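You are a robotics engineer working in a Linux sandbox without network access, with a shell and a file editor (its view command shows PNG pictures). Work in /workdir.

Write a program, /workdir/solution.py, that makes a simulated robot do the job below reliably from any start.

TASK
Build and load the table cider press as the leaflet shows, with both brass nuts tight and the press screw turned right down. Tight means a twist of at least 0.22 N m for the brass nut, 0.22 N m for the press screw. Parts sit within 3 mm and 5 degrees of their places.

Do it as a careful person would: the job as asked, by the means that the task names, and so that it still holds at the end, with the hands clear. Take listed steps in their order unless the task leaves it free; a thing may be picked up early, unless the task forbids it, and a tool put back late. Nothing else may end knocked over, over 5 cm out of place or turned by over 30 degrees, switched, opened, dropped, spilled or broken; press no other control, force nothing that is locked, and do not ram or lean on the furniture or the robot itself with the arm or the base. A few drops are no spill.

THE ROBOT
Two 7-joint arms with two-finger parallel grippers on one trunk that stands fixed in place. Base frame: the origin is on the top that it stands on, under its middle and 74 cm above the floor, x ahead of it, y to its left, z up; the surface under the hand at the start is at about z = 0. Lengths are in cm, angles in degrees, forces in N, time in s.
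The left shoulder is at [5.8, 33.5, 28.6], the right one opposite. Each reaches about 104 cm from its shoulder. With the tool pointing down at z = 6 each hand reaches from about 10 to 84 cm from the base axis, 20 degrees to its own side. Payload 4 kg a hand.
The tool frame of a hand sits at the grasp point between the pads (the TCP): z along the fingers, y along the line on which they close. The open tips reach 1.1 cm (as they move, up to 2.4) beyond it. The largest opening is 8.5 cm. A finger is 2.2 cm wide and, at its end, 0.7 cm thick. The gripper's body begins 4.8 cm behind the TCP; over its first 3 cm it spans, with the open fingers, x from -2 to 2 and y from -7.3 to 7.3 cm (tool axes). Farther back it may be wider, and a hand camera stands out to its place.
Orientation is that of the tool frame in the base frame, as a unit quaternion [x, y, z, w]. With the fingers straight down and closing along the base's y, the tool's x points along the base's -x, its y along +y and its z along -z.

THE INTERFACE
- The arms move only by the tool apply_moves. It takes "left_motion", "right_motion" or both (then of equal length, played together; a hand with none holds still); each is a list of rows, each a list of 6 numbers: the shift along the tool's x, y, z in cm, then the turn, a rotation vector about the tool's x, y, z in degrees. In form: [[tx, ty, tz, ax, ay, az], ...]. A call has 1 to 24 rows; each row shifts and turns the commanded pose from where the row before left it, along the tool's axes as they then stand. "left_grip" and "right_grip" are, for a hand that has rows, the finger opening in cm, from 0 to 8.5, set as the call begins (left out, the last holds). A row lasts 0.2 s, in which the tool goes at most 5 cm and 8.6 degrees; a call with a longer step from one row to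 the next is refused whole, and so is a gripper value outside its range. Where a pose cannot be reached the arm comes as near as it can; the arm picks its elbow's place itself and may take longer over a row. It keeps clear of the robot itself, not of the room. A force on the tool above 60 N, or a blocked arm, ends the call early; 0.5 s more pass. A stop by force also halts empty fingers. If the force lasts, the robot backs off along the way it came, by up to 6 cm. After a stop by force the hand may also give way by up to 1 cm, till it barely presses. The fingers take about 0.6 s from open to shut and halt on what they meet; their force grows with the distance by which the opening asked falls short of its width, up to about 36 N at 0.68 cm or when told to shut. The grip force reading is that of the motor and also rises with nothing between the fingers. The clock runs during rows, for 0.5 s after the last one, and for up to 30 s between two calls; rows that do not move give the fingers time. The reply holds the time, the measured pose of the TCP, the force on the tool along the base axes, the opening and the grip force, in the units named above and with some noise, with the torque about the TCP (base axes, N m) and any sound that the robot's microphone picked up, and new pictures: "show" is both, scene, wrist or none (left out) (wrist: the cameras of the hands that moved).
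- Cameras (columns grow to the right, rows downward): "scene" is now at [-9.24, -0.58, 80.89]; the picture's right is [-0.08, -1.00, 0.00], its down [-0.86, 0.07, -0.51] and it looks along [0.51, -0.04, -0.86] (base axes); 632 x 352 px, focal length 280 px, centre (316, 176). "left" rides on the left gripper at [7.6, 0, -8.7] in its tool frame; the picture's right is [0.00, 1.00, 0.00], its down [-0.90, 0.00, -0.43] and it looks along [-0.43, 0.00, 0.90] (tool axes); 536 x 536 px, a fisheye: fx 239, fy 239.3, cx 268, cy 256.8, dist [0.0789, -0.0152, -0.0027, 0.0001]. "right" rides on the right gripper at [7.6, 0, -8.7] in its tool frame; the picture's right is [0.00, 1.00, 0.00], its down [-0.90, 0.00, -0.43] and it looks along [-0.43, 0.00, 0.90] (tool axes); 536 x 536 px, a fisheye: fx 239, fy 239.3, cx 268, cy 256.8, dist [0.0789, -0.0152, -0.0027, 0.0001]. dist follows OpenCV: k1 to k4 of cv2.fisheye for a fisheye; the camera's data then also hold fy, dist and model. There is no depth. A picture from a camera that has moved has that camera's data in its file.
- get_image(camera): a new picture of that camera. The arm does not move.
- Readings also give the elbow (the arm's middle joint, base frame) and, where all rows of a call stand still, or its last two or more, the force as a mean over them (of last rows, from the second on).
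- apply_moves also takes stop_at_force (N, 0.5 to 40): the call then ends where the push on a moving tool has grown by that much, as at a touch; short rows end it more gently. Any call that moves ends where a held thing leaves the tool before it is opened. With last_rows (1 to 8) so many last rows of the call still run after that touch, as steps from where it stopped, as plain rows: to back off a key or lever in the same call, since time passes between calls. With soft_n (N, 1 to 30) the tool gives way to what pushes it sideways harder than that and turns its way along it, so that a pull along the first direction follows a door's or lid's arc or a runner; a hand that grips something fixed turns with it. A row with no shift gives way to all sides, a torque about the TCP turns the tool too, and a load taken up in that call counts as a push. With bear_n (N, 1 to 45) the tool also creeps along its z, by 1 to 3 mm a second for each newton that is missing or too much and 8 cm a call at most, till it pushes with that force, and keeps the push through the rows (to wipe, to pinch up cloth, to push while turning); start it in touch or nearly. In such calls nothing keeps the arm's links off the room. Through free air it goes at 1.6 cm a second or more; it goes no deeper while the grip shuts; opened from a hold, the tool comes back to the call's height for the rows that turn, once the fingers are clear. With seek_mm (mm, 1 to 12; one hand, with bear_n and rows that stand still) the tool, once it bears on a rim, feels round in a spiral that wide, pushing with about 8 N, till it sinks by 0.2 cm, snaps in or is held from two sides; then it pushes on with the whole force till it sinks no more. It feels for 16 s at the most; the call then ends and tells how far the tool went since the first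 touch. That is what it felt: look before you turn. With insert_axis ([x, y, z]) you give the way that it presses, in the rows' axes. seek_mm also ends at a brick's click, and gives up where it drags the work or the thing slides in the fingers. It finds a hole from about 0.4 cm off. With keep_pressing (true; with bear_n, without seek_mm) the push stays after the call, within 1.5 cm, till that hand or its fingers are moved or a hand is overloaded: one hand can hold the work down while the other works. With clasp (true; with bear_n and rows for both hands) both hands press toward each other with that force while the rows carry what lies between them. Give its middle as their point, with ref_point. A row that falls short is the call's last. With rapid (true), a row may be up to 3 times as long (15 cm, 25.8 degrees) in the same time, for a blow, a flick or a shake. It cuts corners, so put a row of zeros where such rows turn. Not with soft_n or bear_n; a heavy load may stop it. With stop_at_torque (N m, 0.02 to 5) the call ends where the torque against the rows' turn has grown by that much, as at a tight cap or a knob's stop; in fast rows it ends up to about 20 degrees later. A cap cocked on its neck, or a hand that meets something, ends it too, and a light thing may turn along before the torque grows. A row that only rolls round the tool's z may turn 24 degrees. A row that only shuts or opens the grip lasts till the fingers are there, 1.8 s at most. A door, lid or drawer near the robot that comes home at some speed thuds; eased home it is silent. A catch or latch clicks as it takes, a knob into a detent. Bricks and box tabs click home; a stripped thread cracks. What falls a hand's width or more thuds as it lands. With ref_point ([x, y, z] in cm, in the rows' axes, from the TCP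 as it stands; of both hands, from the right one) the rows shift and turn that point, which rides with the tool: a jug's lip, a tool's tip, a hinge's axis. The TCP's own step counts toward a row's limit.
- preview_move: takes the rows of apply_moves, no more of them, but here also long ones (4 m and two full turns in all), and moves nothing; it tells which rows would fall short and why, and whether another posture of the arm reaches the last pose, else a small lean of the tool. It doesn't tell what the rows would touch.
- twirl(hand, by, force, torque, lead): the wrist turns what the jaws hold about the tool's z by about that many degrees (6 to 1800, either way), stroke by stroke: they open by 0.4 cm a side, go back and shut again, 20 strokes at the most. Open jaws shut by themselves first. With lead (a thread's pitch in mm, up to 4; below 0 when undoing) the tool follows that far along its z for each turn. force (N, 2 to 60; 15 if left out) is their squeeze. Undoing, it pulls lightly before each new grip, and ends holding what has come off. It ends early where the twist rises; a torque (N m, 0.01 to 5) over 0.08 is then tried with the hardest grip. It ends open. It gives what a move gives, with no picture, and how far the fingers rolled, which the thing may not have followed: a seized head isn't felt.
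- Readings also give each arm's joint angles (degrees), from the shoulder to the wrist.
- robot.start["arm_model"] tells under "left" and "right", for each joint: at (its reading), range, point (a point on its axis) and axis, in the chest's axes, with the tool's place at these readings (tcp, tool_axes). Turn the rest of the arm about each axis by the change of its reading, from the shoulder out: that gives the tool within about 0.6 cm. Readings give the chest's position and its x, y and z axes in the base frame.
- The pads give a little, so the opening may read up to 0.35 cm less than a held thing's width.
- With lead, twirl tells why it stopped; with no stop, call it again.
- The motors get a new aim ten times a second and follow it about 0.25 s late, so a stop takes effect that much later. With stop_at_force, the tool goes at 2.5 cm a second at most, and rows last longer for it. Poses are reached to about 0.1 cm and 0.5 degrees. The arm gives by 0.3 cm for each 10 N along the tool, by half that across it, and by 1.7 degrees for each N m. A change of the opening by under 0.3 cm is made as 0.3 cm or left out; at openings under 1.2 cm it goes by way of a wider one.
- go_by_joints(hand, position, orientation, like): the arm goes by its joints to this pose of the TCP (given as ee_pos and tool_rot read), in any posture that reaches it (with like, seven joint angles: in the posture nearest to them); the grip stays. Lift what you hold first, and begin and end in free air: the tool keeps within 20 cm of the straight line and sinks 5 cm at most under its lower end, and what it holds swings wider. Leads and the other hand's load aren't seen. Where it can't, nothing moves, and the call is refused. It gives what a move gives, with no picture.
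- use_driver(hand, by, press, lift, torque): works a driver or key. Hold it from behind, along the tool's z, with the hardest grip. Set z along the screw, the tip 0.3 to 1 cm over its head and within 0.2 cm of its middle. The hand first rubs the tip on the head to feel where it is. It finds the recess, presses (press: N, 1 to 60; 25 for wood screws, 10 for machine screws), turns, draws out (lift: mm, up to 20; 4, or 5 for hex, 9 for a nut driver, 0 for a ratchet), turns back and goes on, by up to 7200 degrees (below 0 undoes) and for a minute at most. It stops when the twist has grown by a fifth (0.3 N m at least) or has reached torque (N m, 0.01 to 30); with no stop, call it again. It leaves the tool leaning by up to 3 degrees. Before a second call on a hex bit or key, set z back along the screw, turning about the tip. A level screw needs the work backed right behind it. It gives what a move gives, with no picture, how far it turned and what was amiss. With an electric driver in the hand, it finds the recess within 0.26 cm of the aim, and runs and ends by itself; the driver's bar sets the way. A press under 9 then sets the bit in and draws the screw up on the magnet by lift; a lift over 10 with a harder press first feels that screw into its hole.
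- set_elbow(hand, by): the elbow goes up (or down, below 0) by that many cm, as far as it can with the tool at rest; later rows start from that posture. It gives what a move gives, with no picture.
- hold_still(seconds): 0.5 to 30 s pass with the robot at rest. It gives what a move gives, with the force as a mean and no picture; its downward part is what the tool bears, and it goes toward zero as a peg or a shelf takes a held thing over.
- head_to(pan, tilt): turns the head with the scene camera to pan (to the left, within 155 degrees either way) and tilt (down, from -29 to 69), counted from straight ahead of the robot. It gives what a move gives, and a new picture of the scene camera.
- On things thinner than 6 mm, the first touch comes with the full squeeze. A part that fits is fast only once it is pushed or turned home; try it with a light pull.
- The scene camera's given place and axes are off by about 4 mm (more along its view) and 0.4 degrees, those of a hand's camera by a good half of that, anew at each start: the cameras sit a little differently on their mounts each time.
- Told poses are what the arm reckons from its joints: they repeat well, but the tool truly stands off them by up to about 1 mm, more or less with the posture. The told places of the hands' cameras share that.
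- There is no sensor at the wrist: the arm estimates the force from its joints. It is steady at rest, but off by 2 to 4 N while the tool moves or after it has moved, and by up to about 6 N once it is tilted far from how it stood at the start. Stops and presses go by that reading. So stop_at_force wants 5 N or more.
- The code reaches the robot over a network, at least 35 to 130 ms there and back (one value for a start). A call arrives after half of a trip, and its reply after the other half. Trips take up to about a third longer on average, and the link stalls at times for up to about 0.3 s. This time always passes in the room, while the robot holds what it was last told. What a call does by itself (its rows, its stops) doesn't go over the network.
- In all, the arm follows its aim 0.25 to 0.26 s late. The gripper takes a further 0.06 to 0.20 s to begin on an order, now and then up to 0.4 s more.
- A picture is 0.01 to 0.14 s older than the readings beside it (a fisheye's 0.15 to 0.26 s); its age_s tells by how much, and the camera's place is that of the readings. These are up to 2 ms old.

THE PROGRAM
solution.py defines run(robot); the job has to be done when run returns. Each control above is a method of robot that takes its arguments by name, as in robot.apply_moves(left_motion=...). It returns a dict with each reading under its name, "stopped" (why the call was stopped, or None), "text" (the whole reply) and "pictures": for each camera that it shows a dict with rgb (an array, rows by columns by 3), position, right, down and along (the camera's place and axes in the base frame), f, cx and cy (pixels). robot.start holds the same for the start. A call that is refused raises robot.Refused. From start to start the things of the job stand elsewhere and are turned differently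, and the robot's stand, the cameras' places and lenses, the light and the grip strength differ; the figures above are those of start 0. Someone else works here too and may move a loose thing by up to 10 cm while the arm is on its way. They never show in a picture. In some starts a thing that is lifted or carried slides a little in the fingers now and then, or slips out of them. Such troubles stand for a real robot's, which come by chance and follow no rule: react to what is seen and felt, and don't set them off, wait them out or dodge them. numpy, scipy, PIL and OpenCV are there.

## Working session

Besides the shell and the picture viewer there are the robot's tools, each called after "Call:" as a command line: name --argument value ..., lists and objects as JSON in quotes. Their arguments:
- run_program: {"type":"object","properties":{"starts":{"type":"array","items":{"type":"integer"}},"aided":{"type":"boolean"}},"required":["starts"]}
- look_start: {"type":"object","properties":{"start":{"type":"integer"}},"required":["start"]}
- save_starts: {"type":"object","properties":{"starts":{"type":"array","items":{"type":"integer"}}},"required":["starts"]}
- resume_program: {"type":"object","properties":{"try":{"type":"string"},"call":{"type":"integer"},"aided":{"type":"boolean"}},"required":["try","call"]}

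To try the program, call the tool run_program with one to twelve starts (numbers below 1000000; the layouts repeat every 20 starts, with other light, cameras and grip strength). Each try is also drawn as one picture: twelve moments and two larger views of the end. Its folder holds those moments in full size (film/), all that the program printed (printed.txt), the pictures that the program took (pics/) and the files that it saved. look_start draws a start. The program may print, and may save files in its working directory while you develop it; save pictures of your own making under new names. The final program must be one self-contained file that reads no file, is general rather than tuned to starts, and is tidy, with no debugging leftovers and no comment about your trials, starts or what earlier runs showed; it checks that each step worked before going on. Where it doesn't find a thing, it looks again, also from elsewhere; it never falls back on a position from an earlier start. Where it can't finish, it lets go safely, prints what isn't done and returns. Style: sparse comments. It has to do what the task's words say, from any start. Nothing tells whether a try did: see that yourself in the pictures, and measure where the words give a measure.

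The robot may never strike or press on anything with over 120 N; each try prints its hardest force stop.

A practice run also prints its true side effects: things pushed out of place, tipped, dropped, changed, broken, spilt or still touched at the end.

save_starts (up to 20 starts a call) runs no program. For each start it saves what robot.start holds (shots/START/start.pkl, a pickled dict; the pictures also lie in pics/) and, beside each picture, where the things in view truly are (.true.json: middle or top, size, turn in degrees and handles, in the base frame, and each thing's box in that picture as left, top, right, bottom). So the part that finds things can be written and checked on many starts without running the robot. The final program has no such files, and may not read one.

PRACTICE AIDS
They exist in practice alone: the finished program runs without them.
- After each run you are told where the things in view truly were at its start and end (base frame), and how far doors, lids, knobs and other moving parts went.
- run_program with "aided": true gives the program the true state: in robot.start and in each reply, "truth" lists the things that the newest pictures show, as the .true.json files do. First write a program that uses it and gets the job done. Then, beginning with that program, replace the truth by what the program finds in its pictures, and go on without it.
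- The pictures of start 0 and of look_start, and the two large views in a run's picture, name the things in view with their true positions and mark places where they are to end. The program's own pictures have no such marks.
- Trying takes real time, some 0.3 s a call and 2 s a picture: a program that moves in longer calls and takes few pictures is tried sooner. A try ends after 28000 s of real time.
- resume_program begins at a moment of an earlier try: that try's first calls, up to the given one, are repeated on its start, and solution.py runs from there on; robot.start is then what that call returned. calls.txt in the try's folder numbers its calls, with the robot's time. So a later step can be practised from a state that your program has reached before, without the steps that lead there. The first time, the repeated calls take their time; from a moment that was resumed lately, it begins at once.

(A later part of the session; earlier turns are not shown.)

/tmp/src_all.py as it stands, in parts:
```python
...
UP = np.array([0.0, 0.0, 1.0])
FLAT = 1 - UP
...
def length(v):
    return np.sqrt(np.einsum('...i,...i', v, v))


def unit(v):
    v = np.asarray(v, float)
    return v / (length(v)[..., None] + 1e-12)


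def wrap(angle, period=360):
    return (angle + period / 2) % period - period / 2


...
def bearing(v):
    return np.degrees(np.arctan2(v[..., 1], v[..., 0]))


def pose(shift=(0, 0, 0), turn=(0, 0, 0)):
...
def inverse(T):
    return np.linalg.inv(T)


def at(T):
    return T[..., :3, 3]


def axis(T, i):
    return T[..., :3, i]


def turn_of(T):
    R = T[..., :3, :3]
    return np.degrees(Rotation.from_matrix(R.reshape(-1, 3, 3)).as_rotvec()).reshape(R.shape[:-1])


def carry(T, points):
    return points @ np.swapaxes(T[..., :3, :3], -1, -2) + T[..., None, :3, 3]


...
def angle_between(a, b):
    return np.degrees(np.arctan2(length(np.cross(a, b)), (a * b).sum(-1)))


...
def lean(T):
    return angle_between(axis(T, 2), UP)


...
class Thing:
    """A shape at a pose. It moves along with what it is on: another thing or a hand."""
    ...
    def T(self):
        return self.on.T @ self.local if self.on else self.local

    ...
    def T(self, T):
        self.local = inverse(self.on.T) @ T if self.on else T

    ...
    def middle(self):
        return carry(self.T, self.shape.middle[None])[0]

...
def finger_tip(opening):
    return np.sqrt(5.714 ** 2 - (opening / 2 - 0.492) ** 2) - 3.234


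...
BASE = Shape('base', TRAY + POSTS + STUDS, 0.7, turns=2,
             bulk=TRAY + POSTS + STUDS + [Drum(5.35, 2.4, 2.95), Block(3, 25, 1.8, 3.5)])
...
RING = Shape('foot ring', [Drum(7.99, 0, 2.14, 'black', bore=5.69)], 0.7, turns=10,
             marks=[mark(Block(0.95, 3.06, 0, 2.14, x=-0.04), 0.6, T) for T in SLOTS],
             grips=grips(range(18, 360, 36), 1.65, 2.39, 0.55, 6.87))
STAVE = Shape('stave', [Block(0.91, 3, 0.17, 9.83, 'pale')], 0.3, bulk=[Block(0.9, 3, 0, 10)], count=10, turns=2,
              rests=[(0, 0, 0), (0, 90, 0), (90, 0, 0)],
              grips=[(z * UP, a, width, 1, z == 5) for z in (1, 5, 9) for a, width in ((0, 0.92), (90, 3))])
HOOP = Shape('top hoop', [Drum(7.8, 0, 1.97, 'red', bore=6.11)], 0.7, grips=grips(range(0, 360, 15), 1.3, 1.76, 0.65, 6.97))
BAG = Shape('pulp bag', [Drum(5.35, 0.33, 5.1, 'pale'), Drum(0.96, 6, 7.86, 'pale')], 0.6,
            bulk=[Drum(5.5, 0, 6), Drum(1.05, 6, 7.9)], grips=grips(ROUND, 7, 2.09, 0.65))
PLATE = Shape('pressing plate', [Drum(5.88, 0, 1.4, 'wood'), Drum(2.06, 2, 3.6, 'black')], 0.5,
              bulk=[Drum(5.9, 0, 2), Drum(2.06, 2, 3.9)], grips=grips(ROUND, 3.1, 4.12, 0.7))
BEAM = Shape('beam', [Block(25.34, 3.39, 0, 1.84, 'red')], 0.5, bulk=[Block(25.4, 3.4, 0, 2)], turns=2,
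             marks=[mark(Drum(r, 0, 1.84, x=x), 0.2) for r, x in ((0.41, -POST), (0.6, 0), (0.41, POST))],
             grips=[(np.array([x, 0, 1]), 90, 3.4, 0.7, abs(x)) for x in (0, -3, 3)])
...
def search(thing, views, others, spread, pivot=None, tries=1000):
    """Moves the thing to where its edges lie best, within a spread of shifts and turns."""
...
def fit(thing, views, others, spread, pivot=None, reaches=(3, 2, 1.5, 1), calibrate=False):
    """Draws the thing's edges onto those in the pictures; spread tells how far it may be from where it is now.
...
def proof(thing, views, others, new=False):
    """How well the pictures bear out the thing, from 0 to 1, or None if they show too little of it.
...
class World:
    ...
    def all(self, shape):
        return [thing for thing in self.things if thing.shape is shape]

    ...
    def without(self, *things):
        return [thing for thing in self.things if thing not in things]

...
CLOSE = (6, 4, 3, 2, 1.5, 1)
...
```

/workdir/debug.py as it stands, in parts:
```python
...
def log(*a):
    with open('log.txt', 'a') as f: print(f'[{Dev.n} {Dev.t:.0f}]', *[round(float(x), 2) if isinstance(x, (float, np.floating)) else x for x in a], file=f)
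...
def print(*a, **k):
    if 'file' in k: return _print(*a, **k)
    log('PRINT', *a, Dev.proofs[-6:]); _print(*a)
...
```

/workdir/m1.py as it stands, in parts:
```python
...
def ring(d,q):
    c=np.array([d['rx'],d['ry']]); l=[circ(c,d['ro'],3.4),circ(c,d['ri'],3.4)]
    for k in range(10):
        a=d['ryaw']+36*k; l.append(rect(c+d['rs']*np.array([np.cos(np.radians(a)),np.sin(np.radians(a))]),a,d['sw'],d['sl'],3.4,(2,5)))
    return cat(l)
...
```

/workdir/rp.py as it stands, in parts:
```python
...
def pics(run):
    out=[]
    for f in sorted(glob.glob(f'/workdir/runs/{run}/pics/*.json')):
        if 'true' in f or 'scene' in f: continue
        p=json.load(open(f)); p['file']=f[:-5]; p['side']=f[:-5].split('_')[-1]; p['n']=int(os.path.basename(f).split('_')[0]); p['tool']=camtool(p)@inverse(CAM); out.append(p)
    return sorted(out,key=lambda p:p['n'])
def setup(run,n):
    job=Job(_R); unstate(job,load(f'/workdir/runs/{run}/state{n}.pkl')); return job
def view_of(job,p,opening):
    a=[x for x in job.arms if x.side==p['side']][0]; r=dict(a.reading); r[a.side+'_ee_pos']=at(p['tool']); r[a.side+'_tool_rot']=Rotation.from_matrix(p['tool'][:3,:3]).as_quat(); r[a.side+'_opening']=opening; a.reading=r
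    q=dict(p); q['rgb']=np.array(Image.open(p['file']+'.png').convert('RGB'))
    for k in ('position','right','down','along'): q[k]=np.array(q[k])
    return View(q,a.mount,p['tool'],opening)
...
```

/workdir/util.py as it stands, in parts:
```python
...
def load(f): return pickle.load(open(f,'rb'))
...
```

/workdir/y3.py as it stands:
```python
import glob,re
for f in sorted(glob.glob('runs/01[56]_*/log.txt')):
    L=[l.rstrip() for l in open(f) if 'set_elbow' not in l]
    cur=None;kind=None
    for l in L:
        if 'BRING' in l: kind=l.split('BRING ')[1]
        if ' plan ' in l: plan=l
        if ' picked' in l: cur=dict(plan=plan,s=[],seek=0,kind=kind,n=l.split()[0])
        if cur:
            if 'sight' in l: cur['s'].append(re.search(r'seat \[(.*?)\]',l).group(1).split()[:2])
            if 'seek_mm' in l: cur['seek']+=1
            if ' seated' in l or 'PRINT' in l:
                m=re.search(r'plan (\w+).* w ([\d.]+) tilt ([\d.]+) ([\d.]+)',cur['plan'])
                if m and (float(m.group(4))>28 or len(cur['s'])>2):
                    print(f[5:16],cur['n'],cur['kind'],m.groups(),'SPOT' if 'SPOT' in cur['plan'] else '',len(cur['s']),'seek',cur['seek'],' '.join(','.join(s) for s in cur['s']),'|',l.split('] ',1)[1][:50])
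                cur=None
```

```bash
cd /workdir && cat > z2.py <<'EOF'
from rp import *
import re,sys
for want,shape,h in (('foot ring',RING,2.4+5),('top hoop',HOOP,10.8+5.1),('pressing plate',PLATE,8.95+7.35),('beam',BEAM,15.6+8),('pulp bag',BAG,2.95+13.35)):
  print(want)
  for run in sorted(os.path.basename(d) for d in glob.glob('runs/016_*')):
    L=open(f'runs/{run}/log.txt').read().split('\n'); P=pics(run); kind=None
    for l in L:
        if 'BRING' in l: kind=l.split('BRING ')[1]
        if kind!=want or not l.startswith('['): continue
        n=int(l[1:].split()[0])
        if ' picked' in l: st=n; op=float(l.split()[-1]); sight=None
        if ' seated' in l:
            off=np.array(re.search(r'seated \[(.*?)\]',l).group(1).split(),float)
            job=setup(run,st); arm=job.arm; ld=arm.load; B=at(job.world.all(BASE)[0].T)
            c=[p for p in P if p['side']==arm.side and length(at(p['tool']@ld.local)-B-h*UP)<.7 and lean(p['tool']@ld.local)<2]
            if not c: continue
            v=view_of(job,c[-1],op); others=job.world.without(ld)
            pivot=arm.T@pose((finger_tip(arm.width)-.8)*UP); out=[]
            for sp in [.05,.03,.05,1,1,2],:
                g=Thing(shape,ld.T); fit(g,[v],others,sp,pivot,CLOSE); out+=[g.middle-ld.middle,turn_of(g.T@inverse(ld.T)),round(proof(g,[v],others) or 0,2)]
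            print(run[-2:],round(float(180-lean(arm.T))),'off',off[:2],'p0',round(proof(ld,[v],others) or 0,2),*out)
EOF
OMP_NUM_THREADS=1 python3 z2.py
```

```text
foot ring
57 0 off [0.06 0.08] p0 0.2 [-0.01  0.01 -0.  ] [0.95 0.07 0.07] 0.22
59 0 off [-0.03 -0.07] p0 0.07 [-0.02  0.12  0.05] [-0.16  0.35 -1.01] 0.1
60 0 off [-0.01 -0.06] p0 0.06 [-0.    0.    0.03] [0.26 0.29 0.08] 0.07
61 0 off [ 0.05 -0.04] p0 0.06 [-0.02  0.12  0.03] [ 0.1   0.24 -0.94] 0.08
62 0 off [0.08 0.01] p0 0.06 [ 0.01 -0.   -0.03] [-0.   -0.27  0.04] 0.07
63 0 off [ 0.02 -0.12] p0 0.06 [-0.   -0.02  0.03] [-0.28  0.23  0.17] 0.06
64 1 off [0.07 0.03] p0 0.04 [-0.01 -0.01  0.07] [0.14 0.58 0.15] 0.07
66 0 off [-0.03  0.05] p0 0.04 [ 0.01 -0.06 -0.  ] [-0.14 -0.02  0.46] 0.06
67 0 off [ 0.02 -0.03] p0 0.06 [ 0.07 -0.   -0.01] [0.1  0.32 0.6 ] 0.07
68 0 off [0.06 0.01] p0 0.07 [-0.01  0.04  0.04] [-0.38  0.31 -0.34] 0.08
69 0 off [ 0.06 -0.05] p0 0.07 [-0.01  0.07 -0.04] [ 0.43 -0.24 -0.42] 0.06
70 0 off [ 0.1  -0.07] p0 0.05 [-0.02  0.06  0.1 ] [ 0.02  0.75 -0.45] 0.06
top hoop
57 31 off [-0.23  0.02] p0 0.12 [ 0.03 -0.01 -0.05] [-0.4  -0.02 -0.21] 0.13
59 24 off [ 0.13 -0.01] p0 0.07 [ 0.04 -0.03 -0.12] [ 0.68 -0.62  0.42] 0.11
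60 0 off [ 0.02 -0.02] p0 0.03 [ 0.11 -0.09 -0.03] [-0.1   0.16 -1.14] 0.1
61 24 off [-0.23 -0.05] p0 0.12 [-0.1  -0.01 -0.05] [-0.38  0.05  0.77] 0.11
62 0 off [0.12 0.05] p0 0.08 [-0.02  0.03 -0.04] [ 0.39 -0.05 -0.26] 0.1
63 0 off [0.03 0.  ] p0 0.11 [ 0.04 -0.02 -0.07] [-0.52  0.25 -0.33] 0.11
64 0 off [-0.09 -0.08] p0 0.05 [ 0.08 -0.08 -0.04] [-0.13  0.29 -0.91] 0.07
66 0 off [ 0.15 -0.05] p0 0.03 [-0.06  0.05 -0.02] [-0.07  0.16  0.58] 0.09
67 0 off [ 0.1  -0.02] p0 0.05 [ 0.17 -0.22 -0.07] [-0.42  0.35 -2.19] 0.09
68 0 off [-0.06  0.13] p0 0.08 [ 0.01 -0.01  0.01] [ 0.02 -0.09 -0.09] 0.07
70 43 off [-0.21  0.12] p0 0.05 [ 0.06 -0.05  0.08] [ 0.31 -0.57 -0.61] 0.05
pressing plate
57 0 off [ 0.02 -0.12] p0 0.65 [-0.    0.02  0.02] [ 0.14  0.01 -0.  ] 0.71
59 0 off [0.07 0.13] p0 0.69 [-0.01  0.    0.  ] [-0.1   0.44  0.01] 0.69
60 0 off [ 0.01 -0.04] p0 0.25 [-0.08  0.02  0.04] [ 0.25  0.33 -0.04] 0.64
61 12 off [0.02 0.02] p0 0.4 [-0.05 -0.01  0.02] [ 0.11  0.79 -0.22] 0.71
62 0 off [0.07 0.06] p0 0.34 [ 0.05 -0.1   0.01] [-0.64  0.08 -0.01] 0.57
63 0 off [-0.05 -0.03] p0 0.32 [-0.04 -0.03  0.06] [-0.33  0.16  0.03] 0.62
64 11 off [0.03 0.02] p0 0.61 [-0.03 -0.01  0.03] [-0.3   0.5   0.07] 0.78
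66 0 off [-0.02 -0.02] p0 0.34 [-0.04  0.04  0.04] [ 0.62  0.19 -0.01] 0.66
67 9 off [-0.02  0.01] p0 0.39 [-0.08 -0.01 -0.02] [-0.01  0.74 -0.09] 0.69
68 1 off [0.11 0.02] p0 0.45 [-0.03  0.03  0.03] [ 0.35  0.21 -0.02] 0.68
70 0 off [ 0.02 -0.04] p0 0.62 [-0.02  0.01 -0.03] [ 0.23  0.3  -0.02] 0.67
beam
57 0 off [ 0.05 -0.07] p0 0.51 [0.02 0.01 0.04] [-0.47 -0.14 -0.09] 0.6
59 0 off [0.02 0.02] p0 0.5 [-0.02  0.04  0.02] [-0.02  0.08 -0.02] 0.52
60 0 off [ 0.04 -0.1 ] p0 0.47 [0.01 0.01 0.05] [-0.52 -0.32 -0.1 ] 0.6
61 0 off [ 0.01 -0.18] p0 0.38 [0.01 0.03 0.02] [-0.15 -0.02  0.29] 0.58
62 1 off [0.05 0.04] p0 0.18 [-0.03 -0.04  0.06] [0.67 0.3  0.23] 0.36
63 0 off [ 0.04 -0.03] p0 0.32 [0.02 0.04 0.05] [-0.38 -0.27  0.45] 0.65
64 0 off [ 0.05 -0.05] p0 0.25 [-0.02  0.06  0.01] [0.01 0.12 0.37] 0.64
66 1 off [-0.09  0.02] p0 0.18 [0.02 0.04 0.04] [-0.51 -0.11  0.28] 0.54
67 0 off [0.02 0.01] p0 0.27 [0.02 0.02 0.05] [-0.52 -0.12 -0.08] 0.44
68 0 off [0.   0.01] p0 0.29 [0.   0.04 0.04] [-0.52 -0.11  0.06] 0.6
70 0 off [ 0.09 -0.07] p0 0.42 [0.01 0.   0.02] [-0.3  -0.22  0.1 ] 0.59
pulp bag
57 0 off [ 0.07 -0.05] p0 0.22 [-0.01  0.05  0.01] [ 0.48  0.07 -0.  ] 0.38
59 12 off [ 0.05 -0.04] p0 0.43 [-0.01  0.01  0.01] [ 0.23  0.08 -0.1 ] 0.46
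60 0 off [-0.   -0.05] p0 0.15 [-0.07  0.05  0.02] [ 0.67  0.62 -0.  ] 0.46
61 12 off [-0.05  0.03] p0 0.17 [-0.09 -0.01  0.  ] [ 0.03  0.95 -0.26] 0.3
62 0 off [ 0.03 -0.01] p0 0.11 [ 0.01 -0.1   0.01] [-1.25 -0.12 -0.02] 0.23
63 0 off [ 0.03 -0.05] p0 0.27 [-0.04  0.02  0.01] [ 0.25  0.16 -0.  ] 0.34
64 0 off [ 0.02 -0.02] p0 0.37 [-0.05  0.01  0.01] [ 0.06  0.48 -0.  ] 0.57
66 0 off [-0.02  0.03] p0 0.25 [-0.06  0.02  0.01] [0.25 0.4  0.  ] 0.5
67 0 off [-0.01  0.  ] p0 0.19 [-0.06  0.03  0.01] [ 0.34  0.6  -0.04] 0.4
68 0 off [0.12 0.08] p0 0.25 [-0.03  0.06  0.01] [0.74 0.13 0.  ] 0.43
70 12 off [ 0.08 -0.04] p0 0.35 [-0.06 -0.03 -0.01] [-0.22  0.6  -0.06] 0.54
```

```bash
cd /workdir && sed -i 's/view_of(job,c\[-1\],op)/view_of(job,c[0],op)/' z2.py && OMP_NUM_THREADS=1 python3 z2.py | head -26
```

```text
foot ring
57 0 off [0.06 0.08] p0 0.2 [-0.01  0.01 -0.  ] [0.95 0.07 0.07] 0.22
59 1 off [-0.03 -0.07] p0 0.26 [ 0.05 -0.21  0.04] [-0.04  0.04  1.13] 0.86
60 1 off [-0.01 -0.06] p0 0.23 [ 0.03 -0.16  0.06] [-0.03  0.08  0.81] 0.9
61 0 off [ 0.05 -0.04] p0 0.23 [ 0.01 -0.14  0.03] [ 0.12 -0.05  0.65] 0.91
62 1 off [0.08 0.01] p0 0.25 [ 0.02 -0.04 -0.09] [-0.11 -0.7   0.26] 0.32
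63 0 off [ 0.02 -0.12] p0 0.3 [ 0.03 -0.11 -0.07] [ 0.13 -0.36  0.84] 0.43
64 1 off [0.07 0.03] p0 0.72 [ 0.03 -0.02 -0.01] [-0.08 -0.34 -0.03] 0.92
66 0 off [-0.03  0.05] p0 0.27 [-0.01 -0.04  0.09] [ 0.08  0.35 -0.2 ] 0.86
67 0 off [ 0.02 -0.03] p0 0.45 [-0.04  0.05  0.03] [-0.05 -0.09  0.12] 0.77
68 1 off [0.06 0.01] p0 0.18 [ 0.02 -0.17  0.07] [-0.17  0.23  0.56] 0.82
69 0 off [ 0.06 -0.05] p0 0.47 [ 0.02 -0.06  0.04] [-0.01  0.1   0.33] 0.88
70 0 off [ 0.1  -0.07] p0 0.2 [ 0.02 -0.11  0.08] [0.01 0.35 0.62] 0.88
top hoop
57 31 off [-0.23  0.02] p0 0.14 [-0.27  0.06 -0.  ] [0.05 0.6  2.06] 0.9
59 25 off [ 0.13 -0.01] p0 0.06 [ 0.17 -0.15 -0.11] [ 1.06 -0.13  1.82] 0.86
60 0 off [ 0.02 -0.02] p0 0.28 [ 0.03 -0.01  0.1 ] [ 0.41 -0.63 -0.25] 0.62
61 24 off [-0.23 -0.05] p0 0.09 [-0.29  0.   -0.09] [-0.69 -0.81  2.32] 0.85
62 1 off [0.12 0.05] p0 0.09 [-0.02  0.02 -0.17] [ 1.25 -0.21 -0.16] 0.11
63 0 off [0.03 0.  ] p0 0.3 [-0.11  0.04  0.08] [ 0.48 -0.47  0.92] 0.6
64 0 off [-0.09 -0.08] p0 0.45 [-0.06  0.07  0.06] [ 0.44 -0.05  0.67] 0.68
66 0 off [ 0.15 -0.05] p0 0.26 [ 0.07 -0.04  0.11] [ 0.29 -0.84 -0.61] 0.64
67 0 off [ 0.1  -0.02] p0 0.05 [ 0.06 -0.05  0.01] [ 0.02 -0.1  -0.6 ] 0.04
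68 0 off [-0.06  0.13] p0 0.22 [-0.1   0.06 -0.23] [-1.25  1.25  0.94] 0.61
70 42 off [-0.21  0.12] p0 0.08 [-0.26  0.24  0.02] [0.71 0.54 2.58] 0.92
pressing plate
```

```bash
cd /workdir && cat > z3.py <<'EOF'
from rp import *
import re,sys
# ring refit in sight pictures by tool tilt, against the ring's estimate before
for run in sorted(os.path.basename(d) for d in glob.glob('runs/01[56]_*')):
    if not os.path.exists(f'runs/{run}/log.txt'): continue
    L=open(f'runs/{run}/log.txt').read().split('\n'); P=pics(run); kind=None; done=set()
    for l in L:
        if 'BRING' in l: kind=l.split('BRING ')[1]
        if kind!='stave' or not l.startswith('['): continue
        n=int(l[1:].split()[0])
        if ' plan ' in l: plan=l
        if ' picked' in l and 'SPOT' not in plan:
            m=re.search(r'tilt ([\d.]+) ([\d.]+) to \[(.*?)\]',plan)
            if float(m.group(2))<30: continue
            op=float(l.split()[-1]); job=setup(run,n); arm=job.arm; ld=arm.load; W=job.world; ring=W.all(RING)[0]; to=np.array(m.group(3).split(),float)
            c=[p for p in P if p['n']>n and p['side']==arm.side and length((carry(p['tool']@ld.local,STAVE.middle[None])[0]-to)*FLAT)<.7 and lean(p['tool']@ld.local)%177<3][:2]
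            for p in c:
                v=view_of(job,p,op); out=[]; T0=ring.T; u=unit((at(T0)-at(v.frame))*FLAT); el=angle_between(at(v.frame)-at(T0),UP)
                for sp in [.15,.15,0,0,0,1],[.15,.15,.15,0,0,1]:
                    ring.T=T0; fit(ring,[v],W.without(ring),sp,reaches=CLOSE[1:]); d=at(ring.T)-at(T0); out+=[np.array([d@u,d@np.cross(UP,u),d[2]]),round(proof(ring,[v],W.without(ring)) or 0,2)]
                ring.T=T0
                print(run[-2:],n,'tilt',round(float(180-lean(arm.T))),'view',round(float(el)),round(float(length(at(v.frame)-at(T0)))),*out,flush=True)
EOF
OMP_NUM_THREADS=1 python3 z3.py
```

```text
38 252 tilt 54 view 52 27 [-0.01 -0.01 -0.  ] 0.81 [ 0.03 -0.01 -0.05] 0.83
38 252 tilt 54 view 69 23 [-0.08  0.03 -0.  ] 0.77 [ 0.01  0.03 -0.04] 0.84
39 172 tilt 54 view 22 30 [-0.07 -0.01  0.  ] 0.66 [-0.07 -0.01  0.02] 0.66
39 172 tilt 54 view 30 23 [-0.04 -0.07 -0.  ] 0.74 [-0.04 -0.07  0.01] 0.76
44 176 tilt 54 view 20 34 [-0.03 -0.02  0.  ] 0.85 [-0.06 -0.02  0.05] 0.86
44 176 tilt 54 view 26 27 [-0.01 -0.04  0.  ] 0.88 [-0.06 -0.04  0.06] 0.91
45 251 tilt 55 view 14 34 [-0.05 -0.06 -0.  ] 0 [-0.05 -0.04 -0.03] 0
45 251 tilt 54 view 18 26 [-0.12 -0.07 -0.  ] 0.92 [-0.12 -0.07  0.  ] 0.92
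59 103 tilt 54 view 22 31 [0.01 0.15 0.  ] 0.53 [0.01 0.15 0.01] 0.51
59 103 tilt 54 view 29 23 [0.   0.15 0.  ] 0.84 [-0.01  0.15  0.02] 0.86
59 278 tilt 54 view 46 29 [-0.22  0.01 -0.  ] 0.85 [-0.14  0.01 -0.11] 0.86
59 278 tilt 54 view 60 24 [-0.28  0.05 -0.  ] 0.84 [-0.17  0.03 -0.09] 0.84
59 320 tilt 54 view 46 29 [ 0.08 -0.02 -0.  ] 0.83 [ 0.11 -0.02 -0.04] 0.83
59 320 tilt 54 view 60 24 [ 0.02  0.02 -0.  ] 0.8 [ 0.06  0.01 -0.03] 0.83
59 360 tilt 53 view 45 29 [ 0.09 -0.04 -0.  ] 0.82 [ 0.11 -0.04 -0.03] 0.82
59 360 tilt 53 view 58 24 [ 0.05 -0.04 -0.  ] 0.85 [ 0.1  -0.05 -0.05] 0.88
59 440 tilt 54 view 52 26 [ 0.18  0.04 -0.  ] 0.85 [ 0.21  0.04 -0.03] 0.85
59 440 tilt 54 view 68 22 [ 0.04  0.07 -0.  ] 0.72 [ 0.14  0.07 -0.06] 0.79
63 256 tilt 44 view 33 26 [ 0.06  0.01 -0.  ] 0.6 [ 0.06  0.01 -0.  ] 0.59
63 256 tilt 45 view 46 20 [0.07 0.05 0.  ] 0.73 [0.05 0.05 0.04] 0.72
64 107 tilt 54 view 19 34 [-0.13  0.16 -0.  ] 0.84 [-0.11  0.16 -0.03] 0.85
64 107 tilt 53 view 25 27 [-0.14  0.15 -0.  ] 0.91 [-0.14  0.15 -0.  ] 0.91
66 253 tilt 36 view 29 28 [ 0.03  0.07 -0.  ] 0.79 [ 0.04  0.07 -0.02] 0.78
66 253 tilt 36 view 40 21 [0.04 0.09 0.  ] 0.69 [0.03 0.09 0.01] 0.69
67 242 tilt 45 view 33 27 [-0.14  0.1  -0.  ] 0.82 [-0.11  0.11 -0.06] 0.82
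67 242 tilt 45 view 46 20 [-0.09  0.13  0.  ] 0.73 [-0.11  0.14  0.03] 0.74
67 579 tilt 38 view 40 31 [-0.06 -0.08 -0.  ] 0.78 [-0.03 -0.09 -0.04] 0.78
67 579 tilt 38 view 52 25 [-0.01 -0.04 -0.  ] 0.78 [-0.02 -0.04  0.  ] 0.79
69 115 tilt 45 view 6 33 [ 0.28 -0.03 -0.  ] 0.43 [ 0.28 -0.03 -0.03] 0.43
69 115 tilt 45 view 7 25 [-0.08  0.01  0.  ] 0 [-0.08  0.01  0.01] 0
70 111 tilt 54 view 45 29 [-0.18  0.01 -0.  ] 0.91 [-0.16  0.01 -0.03] 0.92
70 111 tilt 54 view 60 24 [-0.16 -0.02 -0.  ] 0.91 [-0.13 -0.02 -0.02] 0.91
70 230 tilt 36 view 29 28 [0.17 0.21 0.  ] 0.81 [0.16 0.21 0.02] 0.81
70 230 tilt 36 view 40 21 [0.16 0.21 0.  ] 0.71 [0.13 0.2  0.06] 0.74
70 252 tilt 36 view 29 28 [-0.03  0.03 -0.  ] 0.57 [-0.02  0.03 -0.02] 0.57
70 252 tilt 36 view 40 21 [-0.06  0.04  0.  ] 0.71 [-0.06  0.04  0.01] 0.72
```

```bash
cd /workdir && python3 y3.py | grep stave | cut -c1-220; cat runs/016_start*/printed.txt | grep "Trying" | sort | uniq -c | sort -rn
```

```text
015_start36 [177 stave ('right', '0.92', '0.0', '0.0')  3 seek 0 -0.03,0.09 -0.06,-0.03 0.02,0.01 |  seated [0.01 0.07 0.  ] [('stave', 0.91)] err [-0
015_start36 [355 stave ('right', '0.92', '24.0', '22.51')  3 seek 0 0.02,-0.07 0.02,0.04 -0.07,-0.16 |  seated [0.06 0.04 0.  ] [('stave', 0.78)] err [-0
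015_start36 [409 stave ('left', '0.92', '24.0', '24.0')  3 seek 1 0.04,-0.01 -0.01,0.04 0.04,-0.01 |  seated [ 0.17 -0.01  0.  ] [('stave', 0.57)] err 
015_start38 [252 stave ('right', '3', '36.0', '54.0')  2 seek 0 -0.01,0. -0.06,0.03 |  seated [-0.01 -0.02 -0.  ] [('stave', 0.36)] err 
015_start38 [356 stave ('left', '0.92', '24.0', '24.0')  3 seek 0 0.01,-0.03 -0.01,-0. 0.03,-0.01 |  seated [-0.06 -0.01  0.  ] [('stave', 0.76)] err 
015_start39 [172 stave ('left', '3', '36.0', '54.0')  2 seek 0 -0.01,0.08 -0.06,0. |  seated [-0.09 -0.01 -0.  ] [('stave', 0.85)] err 
015_start44 [176 stave ('left', '3', '36.0', '54.0')  3 seek 0 0.03,0.02 -0.03,-0.01 0.01,-0.01 |  seated [ 0.04  0.02 -0.  ] [('stave', 0.79)] err 
015_start45 [251 stave ('left', '0.92', '36.0', '54.0')  4 seek 1 0.1,0.08 -0.,0.12 -0.,-0. 0.04,-0.04 |  seated [-0.09 -0.01  0.  ] [('stave', 0.92)] err 
015_start45 [286 stave ('left', '0.92', '0.0', '0.0')  3 seek 0 -0.11,-0.06 -0.01,-0.01 0.01,0.01 |  seated [0.02 0.03 0.  ] [('stave', 0.81)] err [-0
016_start57 [150 stave ('right', '0.92', '0.0', '0.0')  3 seek 0 -0.03,-0.01 0.,0.02 -0.02,-0.02 |  seated [-0.   0.1  0. ] [('stave', 0.47)] err [ 0
016_start57 [194 stave ('right', '0.92', '12.0', '12.0')  3 seek 0 -0.01,0.05 0.05,-0.02 -0.,-0.04 |  seated [-0.01  0.03  0.  ] [('stave', 0.72)] err 
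016_start59 [103 stave ('left', '3', '36.0', '54.0')  2 seek 0 0.12,-0.07 -0.,0.01 |  seated [ 0.02 -0.05 -0.  ] [('stave', 0.85)] err 
016_start59 [278 stave ('right', '3', '36.0', '54.06')  4 seek 1 -0.21,0.04 -0.06,0.05 -0.,-0.03 -0.03,-0.03 | PRINT Trying again: the stave has shifted in the f
016_start59 [320 stave ('right', '3', '36.0', '53.21')  4 seek 1 0.06,-0.05 -0.03,0. -0.,0.03 -0.05,-0.02 | PRINT Trying again: the stave has shifted in the f
016_start59 [360 stave ('right', '3', '36.0', '52.52')  0 seek 0  | PRINT Trying again: the stave slipped out [('stave
016_start59 [440 stave ('right', '3', '36.0', '54.34')  3 seek 1 0.19,0.02 -0.13,0.05 0.02,0.02 |  seated [ 0.15 -0.02  0.  ] [('stave', 0.5)] err [
016_start59 [470 stave ('right', '3', '36.0', '49.42') SPOT 2 seek 0 0.,0. 0.,0. | PRINT Trying again: the stave is not in its place 
016_start59 [503 stave ('right', '3', '36.0', '54.0') SPOT 2 seek 0 0.,0. 0.,0. |  seated [-0.17  0.09 -0.  ] [('stave', 0.92)] err 
016_start60 [224 stave ('left', '0.92', '24.0', '24.0')  3 seek 1 0.03,0.05 0.04,-0.03 -0.02,-0.02 |  seated [-0.08 -0.01  0.  ] [('stave', 0.38)] err 
016_start61 [104 stave ('right', '3', '0.0', '0.0')  3 seek 0 -0.,-0.04 0.02,0.03 -0.04,0.1 |  seated [0.09 0.02 0.  ] [('stave', 0.73)] err [ 0
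016_start61 [168 stave ('right', '0.92', '0.0', '0.0')  3 seek 1 0.06,0.01 -0.01,-0.03 -0.01,0.02 |  seated [ 0.1  -0.01  0.  ] [('stave', 0.74)] err 
016_start61 [289 stave ('left', '0.92', '0.0', '0.0')  3 seek 0 -0.02,-0.12 0.03,0.01 -0.03,-0.01 |  seated [ 0.01  0.11 -0.  ] [('stave', 0.84)] err 
016_start62 [87 stave ('right', '3', '0.0', '0.0')  3 seek 0 -0.09,0.09 -0.,-0.06 -0.01,0.03 |  seated [0.07 0.01 0.  ] [('stave', 0.74)] err [-0
016_start62 [113 stave ('right', '0.92', '0.0', '0.0')  3 seek 0 -0.,0.04 -0.02,-0.04 0.01,0. |  seated [ 0.03 -0.02  0.  ] [('stave', 0.96)] err 
016_start62 [215 stave ('right', '0.92', '12.0', '12.0')  3 seek 0 -0.01,0.05 -0.01,-0.03 0.01,0.02 |  seated [0.06 0.02 0.  ] [('stave', 0.81)] err [0.
016_start63 [184 stave ('right', '0.92', '12.0', '12.0')  3 seek 1 0.03,-0.06 0.03,0.01 0.02,0.01 |  seated [ 0.02 -0.1  -0.  ] [('stave', 0.51)] err 
016_start63 [256 stave ('left', '0.92', '45.0', '45.0')  3 seek 1 0.06,0.01 0.03,0.03 0.07,-0.06 |  seated [-0.14  0.09 -0.  ] [('stave', 0.81)] err 
016_start64 [107 stave ('left', '3', '36.0', '54.0')  3 seek 0 0.22,0.03 0.,0.02 -0.02,-0.04 |  seated [ 0.01 -0.03 -0.  ] [('stave', 0.74)] err 
016_start64 [193 stave ('right', '0.92', '0.0', '0.0')  3 seek 0 -0.13,0. 0.03,-0. -0.03,-0.02 |  seated [ 0.    0.02 -0.  ] [('stave', 0.83)] err 
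016_start64 [240 stave ('left', '0.92', '0.0', '0.0')  3 seek 1 0.1,-0.03 -0.01,0.04 0.01,0.02 |  seated [-0.05  0.01 -0.  ] [('stave', 0.53)] err 
016_start64 [268 stave ('left', '0.92', '24.0', '24.0')  3 seek 1 -0.1,0. -0.01,0.01 -0.01,0.02 |  seated [-0.05 -0.02  0.  ] [('stave', 0.76)] err 
016_start66 [147 stave ('right', '0.92', '0.0', '0.0')  3 seek 0 -0.02,0.02 0.01,-0.01 -0.01,0. |  seated [0.03 0.01 0.  ] [('stave', 0.85)] err [-0
016_start66 [253 stave ('left', '0.92', '36.0', '36.0')  2 seek 0 0.03,0.08 0.01,0.03 |  seated [-0.02  0.04 -0.  ] [('stave', 0.78)] err 
016_start67 [86 stave ('right', '3', '0.0', '0.0')  3 seek 0 0.08,-0.06 -0.02,0.05 -0.01,0.01 |  seated [-0.01  0.08  0.  ] [('stave', 0.77)] err 
016_start67 [151 stave ('right', '0.92', '0.0', '0.0')  3 seek 0 0.04,0. -0.,0.02 0.02,0. |  seated [-0.02  0.    0.  ] [('stave', 0.78)] err 
016_start67 [214 stave ('right', '0.92', '12.0', '12.0')  3 seek 0 0.05,-0.02 -0.03,-0.02 -0.11,0. |  seated [-0.04 -0.01  0.  ] [('stave', 0.83)] err 
016_start67 [242 stave ('left', '0.92', '45.0', '45.0')  3 seek 0 -0.17,-0. 0.01,0.06 0.,0.01 |  seated [-0.07  0.    0.  ] [('stave', 0.73)] err 
016_start67 [579 stave ('right', '3', '52.0', '37.92')  3 seek 0 0.03,-0.08 -0.02,0.06 -0.02,-0.01 |  seated [-0.01 -0.02  0.  ] [('stave', 0.7)] err [
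016_start68 [84 stave ('right', '3', '0.0', '0.0')  3 seek 1 0.01,0.04 -0.04,-0.04 -0.02,0.03 |  seated [ 0.06 -0.05  0.  ] [('stave', 0.7)] err [
016_start68 [132 stave ('right', '3', '0.0', '0.0')  3 seek 0 -0.01,-0.01 -0.04,-0.02 0.05,0.03 |  seated [-0.04 -0.02  0.  ] [('stave', 0.83)] err 
016_start68 [155 stave ('right', '0.92', '0.0', '0.0')  3 seek 1 0.04,0.03 -0.02,-0.03 -0.01,-0.01 |  seated [ 0.1   0.04 -0.  ] [('stave', 0.65)] err 
016_start68 [262 stave ('right', '0.92', '0.0', '0.0')  3 seek 1 -0.03,0. -0.05,0.01 0.04,-0.02 |  seated [-0.11  0.07  0.  ] [('stave', 0.67)] err 
016_start69 [115 stave ('left', '3', '45.0', '45.0')  2 seek 0 0.13,0.25 0.02,0.04 |  seated [ 0.11 -0.01  0.  ] [('stave', 0.86)] err 
016_start70 [65 stave ('right', '3', '0.0', '0.0')  3 seek 0 0.02,-0.01 0.01,0.02 0.02,-0.01 |  seated [0.01 0.05 0.  ] [('stave', 0.66)] err [ 0
016_start70 [111 stave ('left', '3', '36.0', '54.0')  2 seek 0 0.07,0.17 -0.04,-0.01 |  seated [ 0.1  -0.02 -0.  ] [('stave', 0.76)] err 
016_start70 [230 stave ('left', '0.92', '36.0', '36.0')  2 seek 0 -0.04,0.26 -0.01,-0.01 |  seated [0.15 0.05 0.  ] [('stave', 0.83)] err [0.
016_start70 [252 stave ('left', '0.92', '36.0', '36.0')  2 seek 0 -0.04,-0.01 -0.03,-0.01 |  seated [-0.    0.02  0.  ] [('stave', 0.81)] err 
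      9 Trying again: no way to take the stave
      8 Trying again: a brass nut is not to be found
      5 Trying again: the stave slipped out
      5 Trying again: the stave cannot be held in a way that fits
      4 Trying again: the stave is not where it was
      2 Trying again: the top hoop is not in its place
      2 Trying again: the stave has shifted in the fingers
      2 Trying again: a press screw has moved
      1 Trying again: the top hoop slipped out
      1 Trying again: the stave is not in its place
      1 Trying again: the press screw slipped out
      1 Trying again: the press screw is hard to get at
      1 Trying again: the jaws miss the brass nut
      1 Trying again: the hand falls short of a pose
      1 Trying again: the fingers do not get down to the brass nut
      1 Trying again: the brass nut slipped out
      1 Trying again: the brass nut is not where it was
```

```bash
cd /workdir && cat y5.py; OMP_NUM_THREADS=1 python3 y5.py; ls runs/016_start57/; cat runs/016_start57/printed.txt; f=$(ls runs/016_start57/pics/*.true.json | tail -1); python3 -c "
import json;d=json.load(open('$f'));print(d if not isinstance(d,dict) else d.keys());
for t in (d['things'] if isinstance(d,dict) else d): print(t)" | cut -c1-300 | head -30; cat start0/pics/000_scene.true.json | head -c 3000
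```

```text
from rp import *
for run in sorted(glob.glob('runs/016_*')):
    run=run[5:]; ns=sorted(int(os.path.basename(f)[5:-4]) for f in glob.glob(f'/workdir/runs/{run}/state*.pkl')); out=[]
    for n in ns[2:30:2]:
        W=setup(run,n).world; r=W.all(RING)[0]
        if r.on and not isinstance(r.on,Arm): out.append(f'{wrap(bearing(axis(r.local,0)),36):.1f}')
    print(run,' '.join(out),'base',W.all(BASE)[0].T[:2,3],round(float(bearing(axis(W.all(BASE)[0].T,0))),1))
016_start57 0.5 0.4 0.5 -0.2 -0.2 -0.3 -0.6 -0.6 -0.8 -0.8 -0.8 -0.9 -0.8 -0.8 base [42.8  -8.09] 134.7
016_start59 1.0 1.1 1.3 1.4 1.4 1.2 1.2 1.2 1.0 1.0 1.3 1.7 2.2 2.2 base [49.67 -1.  ] 135.4
016_start60 0.8 0.9 0.8 0.9 1.2 1.3 1.0 1.2 1.2 1.4 3.1 3.4 3.4 3.4 base [42.71 -8.17] 135.3
016_start61 0.3 0.4 0.4 -0.1 -0.3 -0.3 -0.3 -0.3 -0.9 -0.8 -0.4 -0.3 0.0 0.3 base [49.98 -1.17] 135.2
016_start62 -0.6 -0.6 -0.5 -0.7 -0.7 -0.7 -0.8 -0.7 -0.4 -0.4 -0.4 -0.5 -0.6 -0.5 base [42.8  -8.03] 135.4
016_start63 1.0 0.9 1.4 1.0 1.0 1.1 1.3 1.5 -0.1 -0.2 0.2 -1.1 -1.1 -1.1 base [42.77 -8.24] 135.4
016_start64 -0.8 -0.7 -0.7 -0.8 -1.1 -1.1 -1.1 -1.1 -1.2 -1.1 -0.7 -0.7 -0.7 -0.7 base [42.69 -8.2 ] 135.3
016_start66 -0.7 -0.7 -0.7 -0.8 -0.7 -0.4 -0.5 -0.5 -0.7 -0.8 -0.3 -0.9 -0.9 -0.9 base [42.71 -8.14] 135.1
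016_start67 0.2 0.2 0.1 0.2 0.2 0.2 0.2 0.1 0.4 0.6 0.6 0.6 0.6 0.6 base [42.84 -8.25] 134.8
016_start68 -0.1 -0.0 -0.0 0.1 0.1 0.1 -0.7 -0.6 -0.9 -0.6 -0.7 -0.7 -0.7 -0.7 base [42.76 -8.12] 135.2
016_start69 0.6 0.6 0.7 0.6 0.6 1.0 0.9 0.9 0.6 0.8 0.6 0.6 0.6 0.6 base [42.83 -8.05] 135.0
016_start70 0.3 0.3 0.4 0.6 0.5 0.7 0.4 0.4 0.4 0.0 0.0 -0.3 -0.3 -0.3 base [49.87 -1.11] 134.9
calls.txt
film
film.png
log.txt
pics
printed.txt
solution.py
state103.pkl
state111.pkl
state123.pkl
state131.pkl
state142.pkl
state150.pkl
state167.pkl
state175.pkl
state186.pkl
state194.pkl
state212.pkl
state220.pkl
state232.pkl
state241.pkl
state253.pkl
state262.pkl
state282.pkl
state293.pkl
state309.pkl
state317.pkl
state329.pkl
state337.pkl
state349.pkl
state357.pkl
state369.pkl
state377.pkl
state388.pkl
state396.pkl
state407.pkl
state41.pkl
state415.pkl
state426.pkl
state434.pkl
state445.pkl
state454.pkl
state465.pkl
state484.pkl
state49.pkl
state502.pkl
state510.pkl
state521.pkl
state541.pkl
state60.pkl
state68.pkl
state84.pkl
state92.pkl
Trying again: the top hoop slipped outls: cannot access 'runs/016_start57/pics/*.true.json': No such file or directory
Traceback (most recent call last):
  File "<string>", line 2, in <module>
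    import json;d=json.load(open(''));print(d if not isinstance(d,dict) else d.keys());
                            ~~~~^^^^
FileNotFoundError: [Errno 2] No such file or directory: ''
cat: start0/pics/000_scene.true.json: No such file or directory
```

```bash
cd /workdir && cat > y5.py <<'EOF'
from rp import *
import sys
for run in sorted(glob.glob(f'runs/{sys.argv[1]}_*')):
    run=run[5:]; ns=sorted(int(os.path.basename(f)[5:-4]) for f in glob.glob(f'/workdir/runs/{run}/state*.pkl')); out=[]
    for n in ns[2:30:2]:
        W=setup(run,n).world; r=W.all(RING)[0]
        if r.on and not isinstance(r.on,Arm): out.append(f'{wrap(bearing(axis(r.local,0)),36):.1f}/{length(at(r.local)[:2])*10:.0f}')
    print(run[-2:],' '.join(out),'base',W.all(BASE)[0].T[:2,3],round(float(bearing(axis(W.all(BASE)[0].T,0))),1))
EOF
OMP_NUM_THREADS=1 python3 y5.py 016; ls start0/pics shots/0/pics; cat shots/0/pics/000_scene.true.json | head -c 2500; sed -n 95,125p runs/016_start60/log.txt | cut -c1-200
```

```text
57 0.5/1 0.4/1 0.5/1 -0.2/1 -0.2/1 -0.3/1 -0.6/0 -0.6/0 -0.8/1 -0.8/1 -0.8/1 -0.9/1 -0.8/1 -0.8/1 base [42.8  -8.09] 134.7
59 1.0/1 1.1/0 1.3/1 1.4/2 1.4/3 1.2/3 1.2/3 1.2/1 1.0/1 1.0/1 1.3/1 1.7/3 2.2/3 2.2/3 base [49.67 -1.  ] 135.4
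60 0.8/1 0.9/1 0.8/1 0.9/1 1.2/1 1.3/1 1.0/1 1.2/1 1.2/0 1.4/1 3.1/2 3.4/2 3.4/2 3.4/2 base [42.71 -8.17] 135.3
61 0.3/1 0.4/1 0.4/1 -0.1/0 -0.3/1 -0.3/0 -0.3/1 -0.3/1 -0.9/1 -0.8/1 -0.4/1 -0.3/2 0.0/1 0.3/1 base [49.98 -1.17] 135.2
62 -0.6/1 -0.6/1 -0.5/1 -0.7/2 -0.7/2 -0.7/2 -0.8/2 -0.7/2 -0.4/2 -0.4/2 -0.4/2 -0.5/2 -0.6/2 -0.5/2 base [42.8  -8.03] 135.4
63 1.0/1 0.9/1 1.4/0 1.0/1 1.0/1 1.1/1 1.3/1 1.5/1 -0.1/1 -0.2/1 0.2/0 -1.1/1 -1.1/1 -1.1/1 base [42.77 -8.24] 135.4
64 -0.8/1 -0.7/1 -0.7/0 -0.8/2 -1.1/2 -1.1/2 -1.1/2 -1.1/1 -1.2/1 -1.1/2 -0.7/1 -0.7/2 -0.7/2 -0.7/2 base [42.69 -8.2 ] 135.3
66 -0.7/1 -0.7/1 -0.7/1 -0.8/1 -0.7/1 -0.4/1 -0.5/1 -0.5/1 -0.7/0 -0.8/1 -0.3/2 -0.9/1 -0.9/1 -0.9/1 base [42.71 -8.14] 135.1
67 0.2/0 0.2/0 0.1/1 0.2/1 0.2/1 0.2/2 0.2/2 0.1/1 0.4/1 0.6/1 0.6/1 0.6/1 0.6/1 0.6/1 base [42.84 -8.25] 134.8
68 -0.1/1 -0.0/1 -0.0/1 0.1/1 0.1/1 0.1/1 -0.7/1 -0.6/1 -0.9/1 -0.6/1 -0.7/1 -0.7/2 -0.7/2 -0.7/2 base [42.76 -8.12] 135.2
69 0.6/1 0.6/0 0.7/1 0.6/3 0.6/3 1.0/2 0.9/2 0.9/2 0.6/1 0.8/0 0.6/1 0.6/1 0.6/1 0.6/1 base [42.83 -8.05] 135.0
70 0.3/1 0.3/1 0.4/1 0.6/1 0.5/1 0.7/1 0.4/1 0.4/0 0.4/1 0.0/3 0.0/2 -0.3/2 -0.3/2 -0.3/2 base [49.87 -1.11] 134.9
shots/0/pics:
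000_left.json
000_left.png
000_left.true.json
000_right.json
000_right.png
000_right.true.json
000_scene.json
000_scene.png
000_scene.true.json

start0/pics:
000_left.json
000_left.png
000_right.json
000_right.png
000_scene.json
000_scene.png
{"time_s": 0.0, "things": [{"name": "slotted foot ring", "centre": [57.3, -27.6, 2.3], "size": [15.3, 16.1, 2.2], "yaw": 135.0, "tilt": 0, "foot_top_z": [1.2, 3.4], "box": [351, 105, 396, 143]}, {"name": "press stave", "centre": [20.4, 33.6, 6.2], "size": [0.9, 3.0, 10.0], "yaw": -55.0, "tilt": 0, "foot_top_z": [1.2, 11.2], "box": [171, 218, 193, 240]}, {"name": "press stave", "centre": [8.8, 23.4, 6.2], "size": [0.9, 3.0, 10.0], "yaw": 12.0, "tilt": 0, "foot_top_z": [1.2, 11.2], "box": [203, 261, 227, 276]}, {"name": "press stave", "centre": [23.3, 16.3, 6.2], "size": [0.9, 3.0, 10.0], "yaw": -135.0, "tilt": 0, "foot_top_z": [1.2, 11.2], "box": [237, 203, 253, 222]}, {"name": "press stave", "centre": [13.1, 19.7, 6.2], "size": [0.9, 3.0, 10.0], "yaw": 0.0, "tilt": 0, "foot_top_z": [1.2, 11.2], "box": [220, 244, 241, 258]}, {"name": "press stave", "centre": [18.7, 15.3, 6.2], "size": [0.9, 3.0, 10.0], "yaw": -129.0, "tilt": 0, "foot_top_z": [1.2, 11.2], "box": [240, 219, 257, 240]}, {"name": "press stave", "centre": [42.3, 23.6, 6.2], "size": [0.9, 3.0, 10.0], "yaw": -75.0, "tilt": 0, "foot_top_z": [1.2, 11.2], "box": [219, 148, 232, 173]}, {"name": "press stave", "centre": [28.7, 35.9, 6.2], "size": [0.9, 3.0, 10.0], "yaw": 158.0, "tilt": 0, "foot_top_z": [1.2, 11.2], "box": [166, 192, 191, 212]}, {"name": "press stave", "centre": [23.9, 22.1, 6.2], "size": [0.9, 3.0, 10.0], "yaw": -118.0, "tilt": 0, "foot_top_z": [1.2, 11.2], "box": [216, 202, 234, 226]}, {"name": "press stave", "centre": [20.7, 12.4, 6.2], "size": [0.9, 3.0, 10.0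], "yaw": 124.0, "tilt": 0, "foot_top_z": [1.2, 11.2], "box": [252, 211, 266, 233]}, {"name": "press stave", "centre": [12.4, 9.8, 6.2], "size": [0.9, 3.0, 10.0], "yaw": -86.0, "tilt": 0, "foot_top_z": [1.2, 11.2], "box": [264, 240, 273, 261]}, {"name": "top hoop", "centre": [82.3, -27.8, 2.2], "size": [15.8, 15.8, 2.0], "yaw": -129.0, "tilt": 0, "foot_top_z": [1.2, 3.2], "box": [345, 66, 374, 92]}, {"name": "apple pulp bag", "centre": [68.5, -13.3, 5.2], "size": [11.0, 11.0, 7.9], "yaw": 135.0, "tilt": 0, "foot_top_z": [1.2, 9.1], "box": [317, 85, 346, 115]}, {"name": "pressing plate", "centre": [68.0, -43.7, 3.2], "size": [11.8, 11.8, 3.9], "yaw": 86.0, "tilt": 0, "foot_top_z": [1.2, 5.1], "box": [393, 88, 425, 113]}, {"name": "cross beam", "centre": [54.8, 3.9, 2.2], "size": [25.4, 3.4, 2.0], "yaw": 135.0, "tilt": 0, "foot_top_z": [1.2, 3.2], "box": [258, 110, 314, 161]}, {"name": "washer", "centre": [25.1, 33.6, 2.2], "size"[156 301]  plan right 8.87 [20.38 33.55  6.2 ] w 0.92 tilt 0.0 0.0 to [ 39.85 -14.22   8.6 ] 
[158 306]  confirm [ 0.04  0.01 -0.  ] [('stave', 0.77), ('stave', 0.47)] err [ 0.02 -0.04  0.  ] lean 0.0/0
[158 306]  plan right 8.84 [20.42 33.56  6.2 ] w 0.92 tilt 0.0 0.0 to [ 39.85 -14.22   8.6 ] 
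[160 308]  confirm [ 0.   -0.02  0.  ] [('stave', 0.74), ('stave', 0.54)] err [ 0.02 -0.06  0.  ] lean 0.0/0
[164 315]  picked 0.89
[167 322]  sight hold [ 0.  0. -0.] [-0.  0.  0.] seat [-0.01  0.03 -0.  ] [0.41, 0.45, 0.48, 0.29, 0.28, 0.85] err [-0.02  0.01  0.11] lean 0.3/1
[170 328]  sight hold [-0.  0. -0.] [-0.  0.  0.] seat [-0.01  0.02  0.  ] [0.58, 0.56, 0.52, 0.35, 0.59, 0.83] err [-0.06  0.06  0.17] lean 0.2/0
[173 333]  release at [ 0.06 -0.03  0.13] F [-1.5, 1.4, 5.2]
[176 337]  seated [-0.07  0.02  0.  ] [('stave', 0.72)] err [-0.14  0.05  0.  ] lean 0.7/0
[176 337] BRING stave
[176 337]  plan right 8.94 [12.35  9.84  6.2 ] w 0.92 tilt 0.0 0.0 to [45.63 -2.2   8.6 ] 
[178 342]  confirm [-0.01 -0.01  0.  ] [('stave', 0.83), ('stave', 0.69)] err [-0.06  0.03  0.  ] lean 0.0/0
[178 342]  plan right 8.87 [12.34  9.83  6.2 ] w 0.92 tilt 0.0 0.0 to [45.63 -2.2   8.6 ] 
[180 344]  confirm [ 0.   -0.01  0.  ] [('stave', 0.87), ('stave', 0.69)] err [-0.06  0.02  0.  ] lean 0.0/0
[184 351]  picked 0.91
[186 357]  sight hold [-0.  0. -0.] [0. 0. 0.] seat [ 0.03 -0.04 -0.  ] [0.55, 0.63, 0.33, 0.28, 0.36, 0.77] err [-0.04  0.06 -0.01] lean 0.1/0
[189 363]  sight hold [-0. -0. -0.] [-0. -0. -0.] seat [-0.05 -0.02  0.  ] [0.6, 0.56, 0.35, 0.38, 0.45, 0.86] err [-0.1   0.02  0.01] lean 0.3/0
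[192 368]  release at [0.04 0.01 0.02] F [-0.5, -1.1, 1.6]
[195 372]  seated [ 0.   -0.06 -0.  ] [('stave', 0.87)] err [-0.09 -0.01 -0.  ] lean 0.3/0
[195 372] BRING stave
[195 372]  plan left 10.36 [28.68 35.88  6.2 ] w 0.92 tilt 0.0 0.0 to [ 43.92 -14.79   8.6 ] 
[198 380]  confirm [ 0.2  -0.01  0.  ] [('stave', 0.54)] err [ 0.17 -0.04 -0.  ] lean 0.0/0
[198 380]  plan left 9.2 [28.87 35.86  6.2 ] w 0.92 tilt 0.0 0.0 to [ 43.92 -14.79   8.6 ] 
[200 382]  confirm [-0.15  0.05  0.  ] [('stave', 0.84)] err [ 0.02  0.02 -0.  ] lean 0.0/0
[204 389]  picked 0.89
[207 396]  sight hold [0. 0. 0.] [-0. -0.  0.] seat [ 0.1   0.06 -0.  ] [0.44, 0.28, 0.37, 0.44, 0.31, 0.82] err [ 0.05  0.05 -0.06] lean 0.3/0
[210 402]  sight hold [ 0. -0. -0.] [0. 0. 0.] seat [0.01 0.02 0.  ] [0.29, 0.22, 0.2, 0.17, 0.18, 0.19, 0.23, 0.85] err [ 0.07  0.03 -0.09] lean 0.3/0
[213 407]  release at [-0.01  0.04 -0.06] F [0.3, 3.9, 2.2]
[216 411]  seated [-0.08 -0.01  0.  ] [('stave', 0.6)] err [-0.06 -0.02  0.  ] lean 0.6/0
[216 411] BRING stave
[216 411]  plan left 10.6 [13.04 19.72  6.2 ] w 0.92 tilt 24.0 24.0 to [49.42 -9.05  8.6 ] 
```

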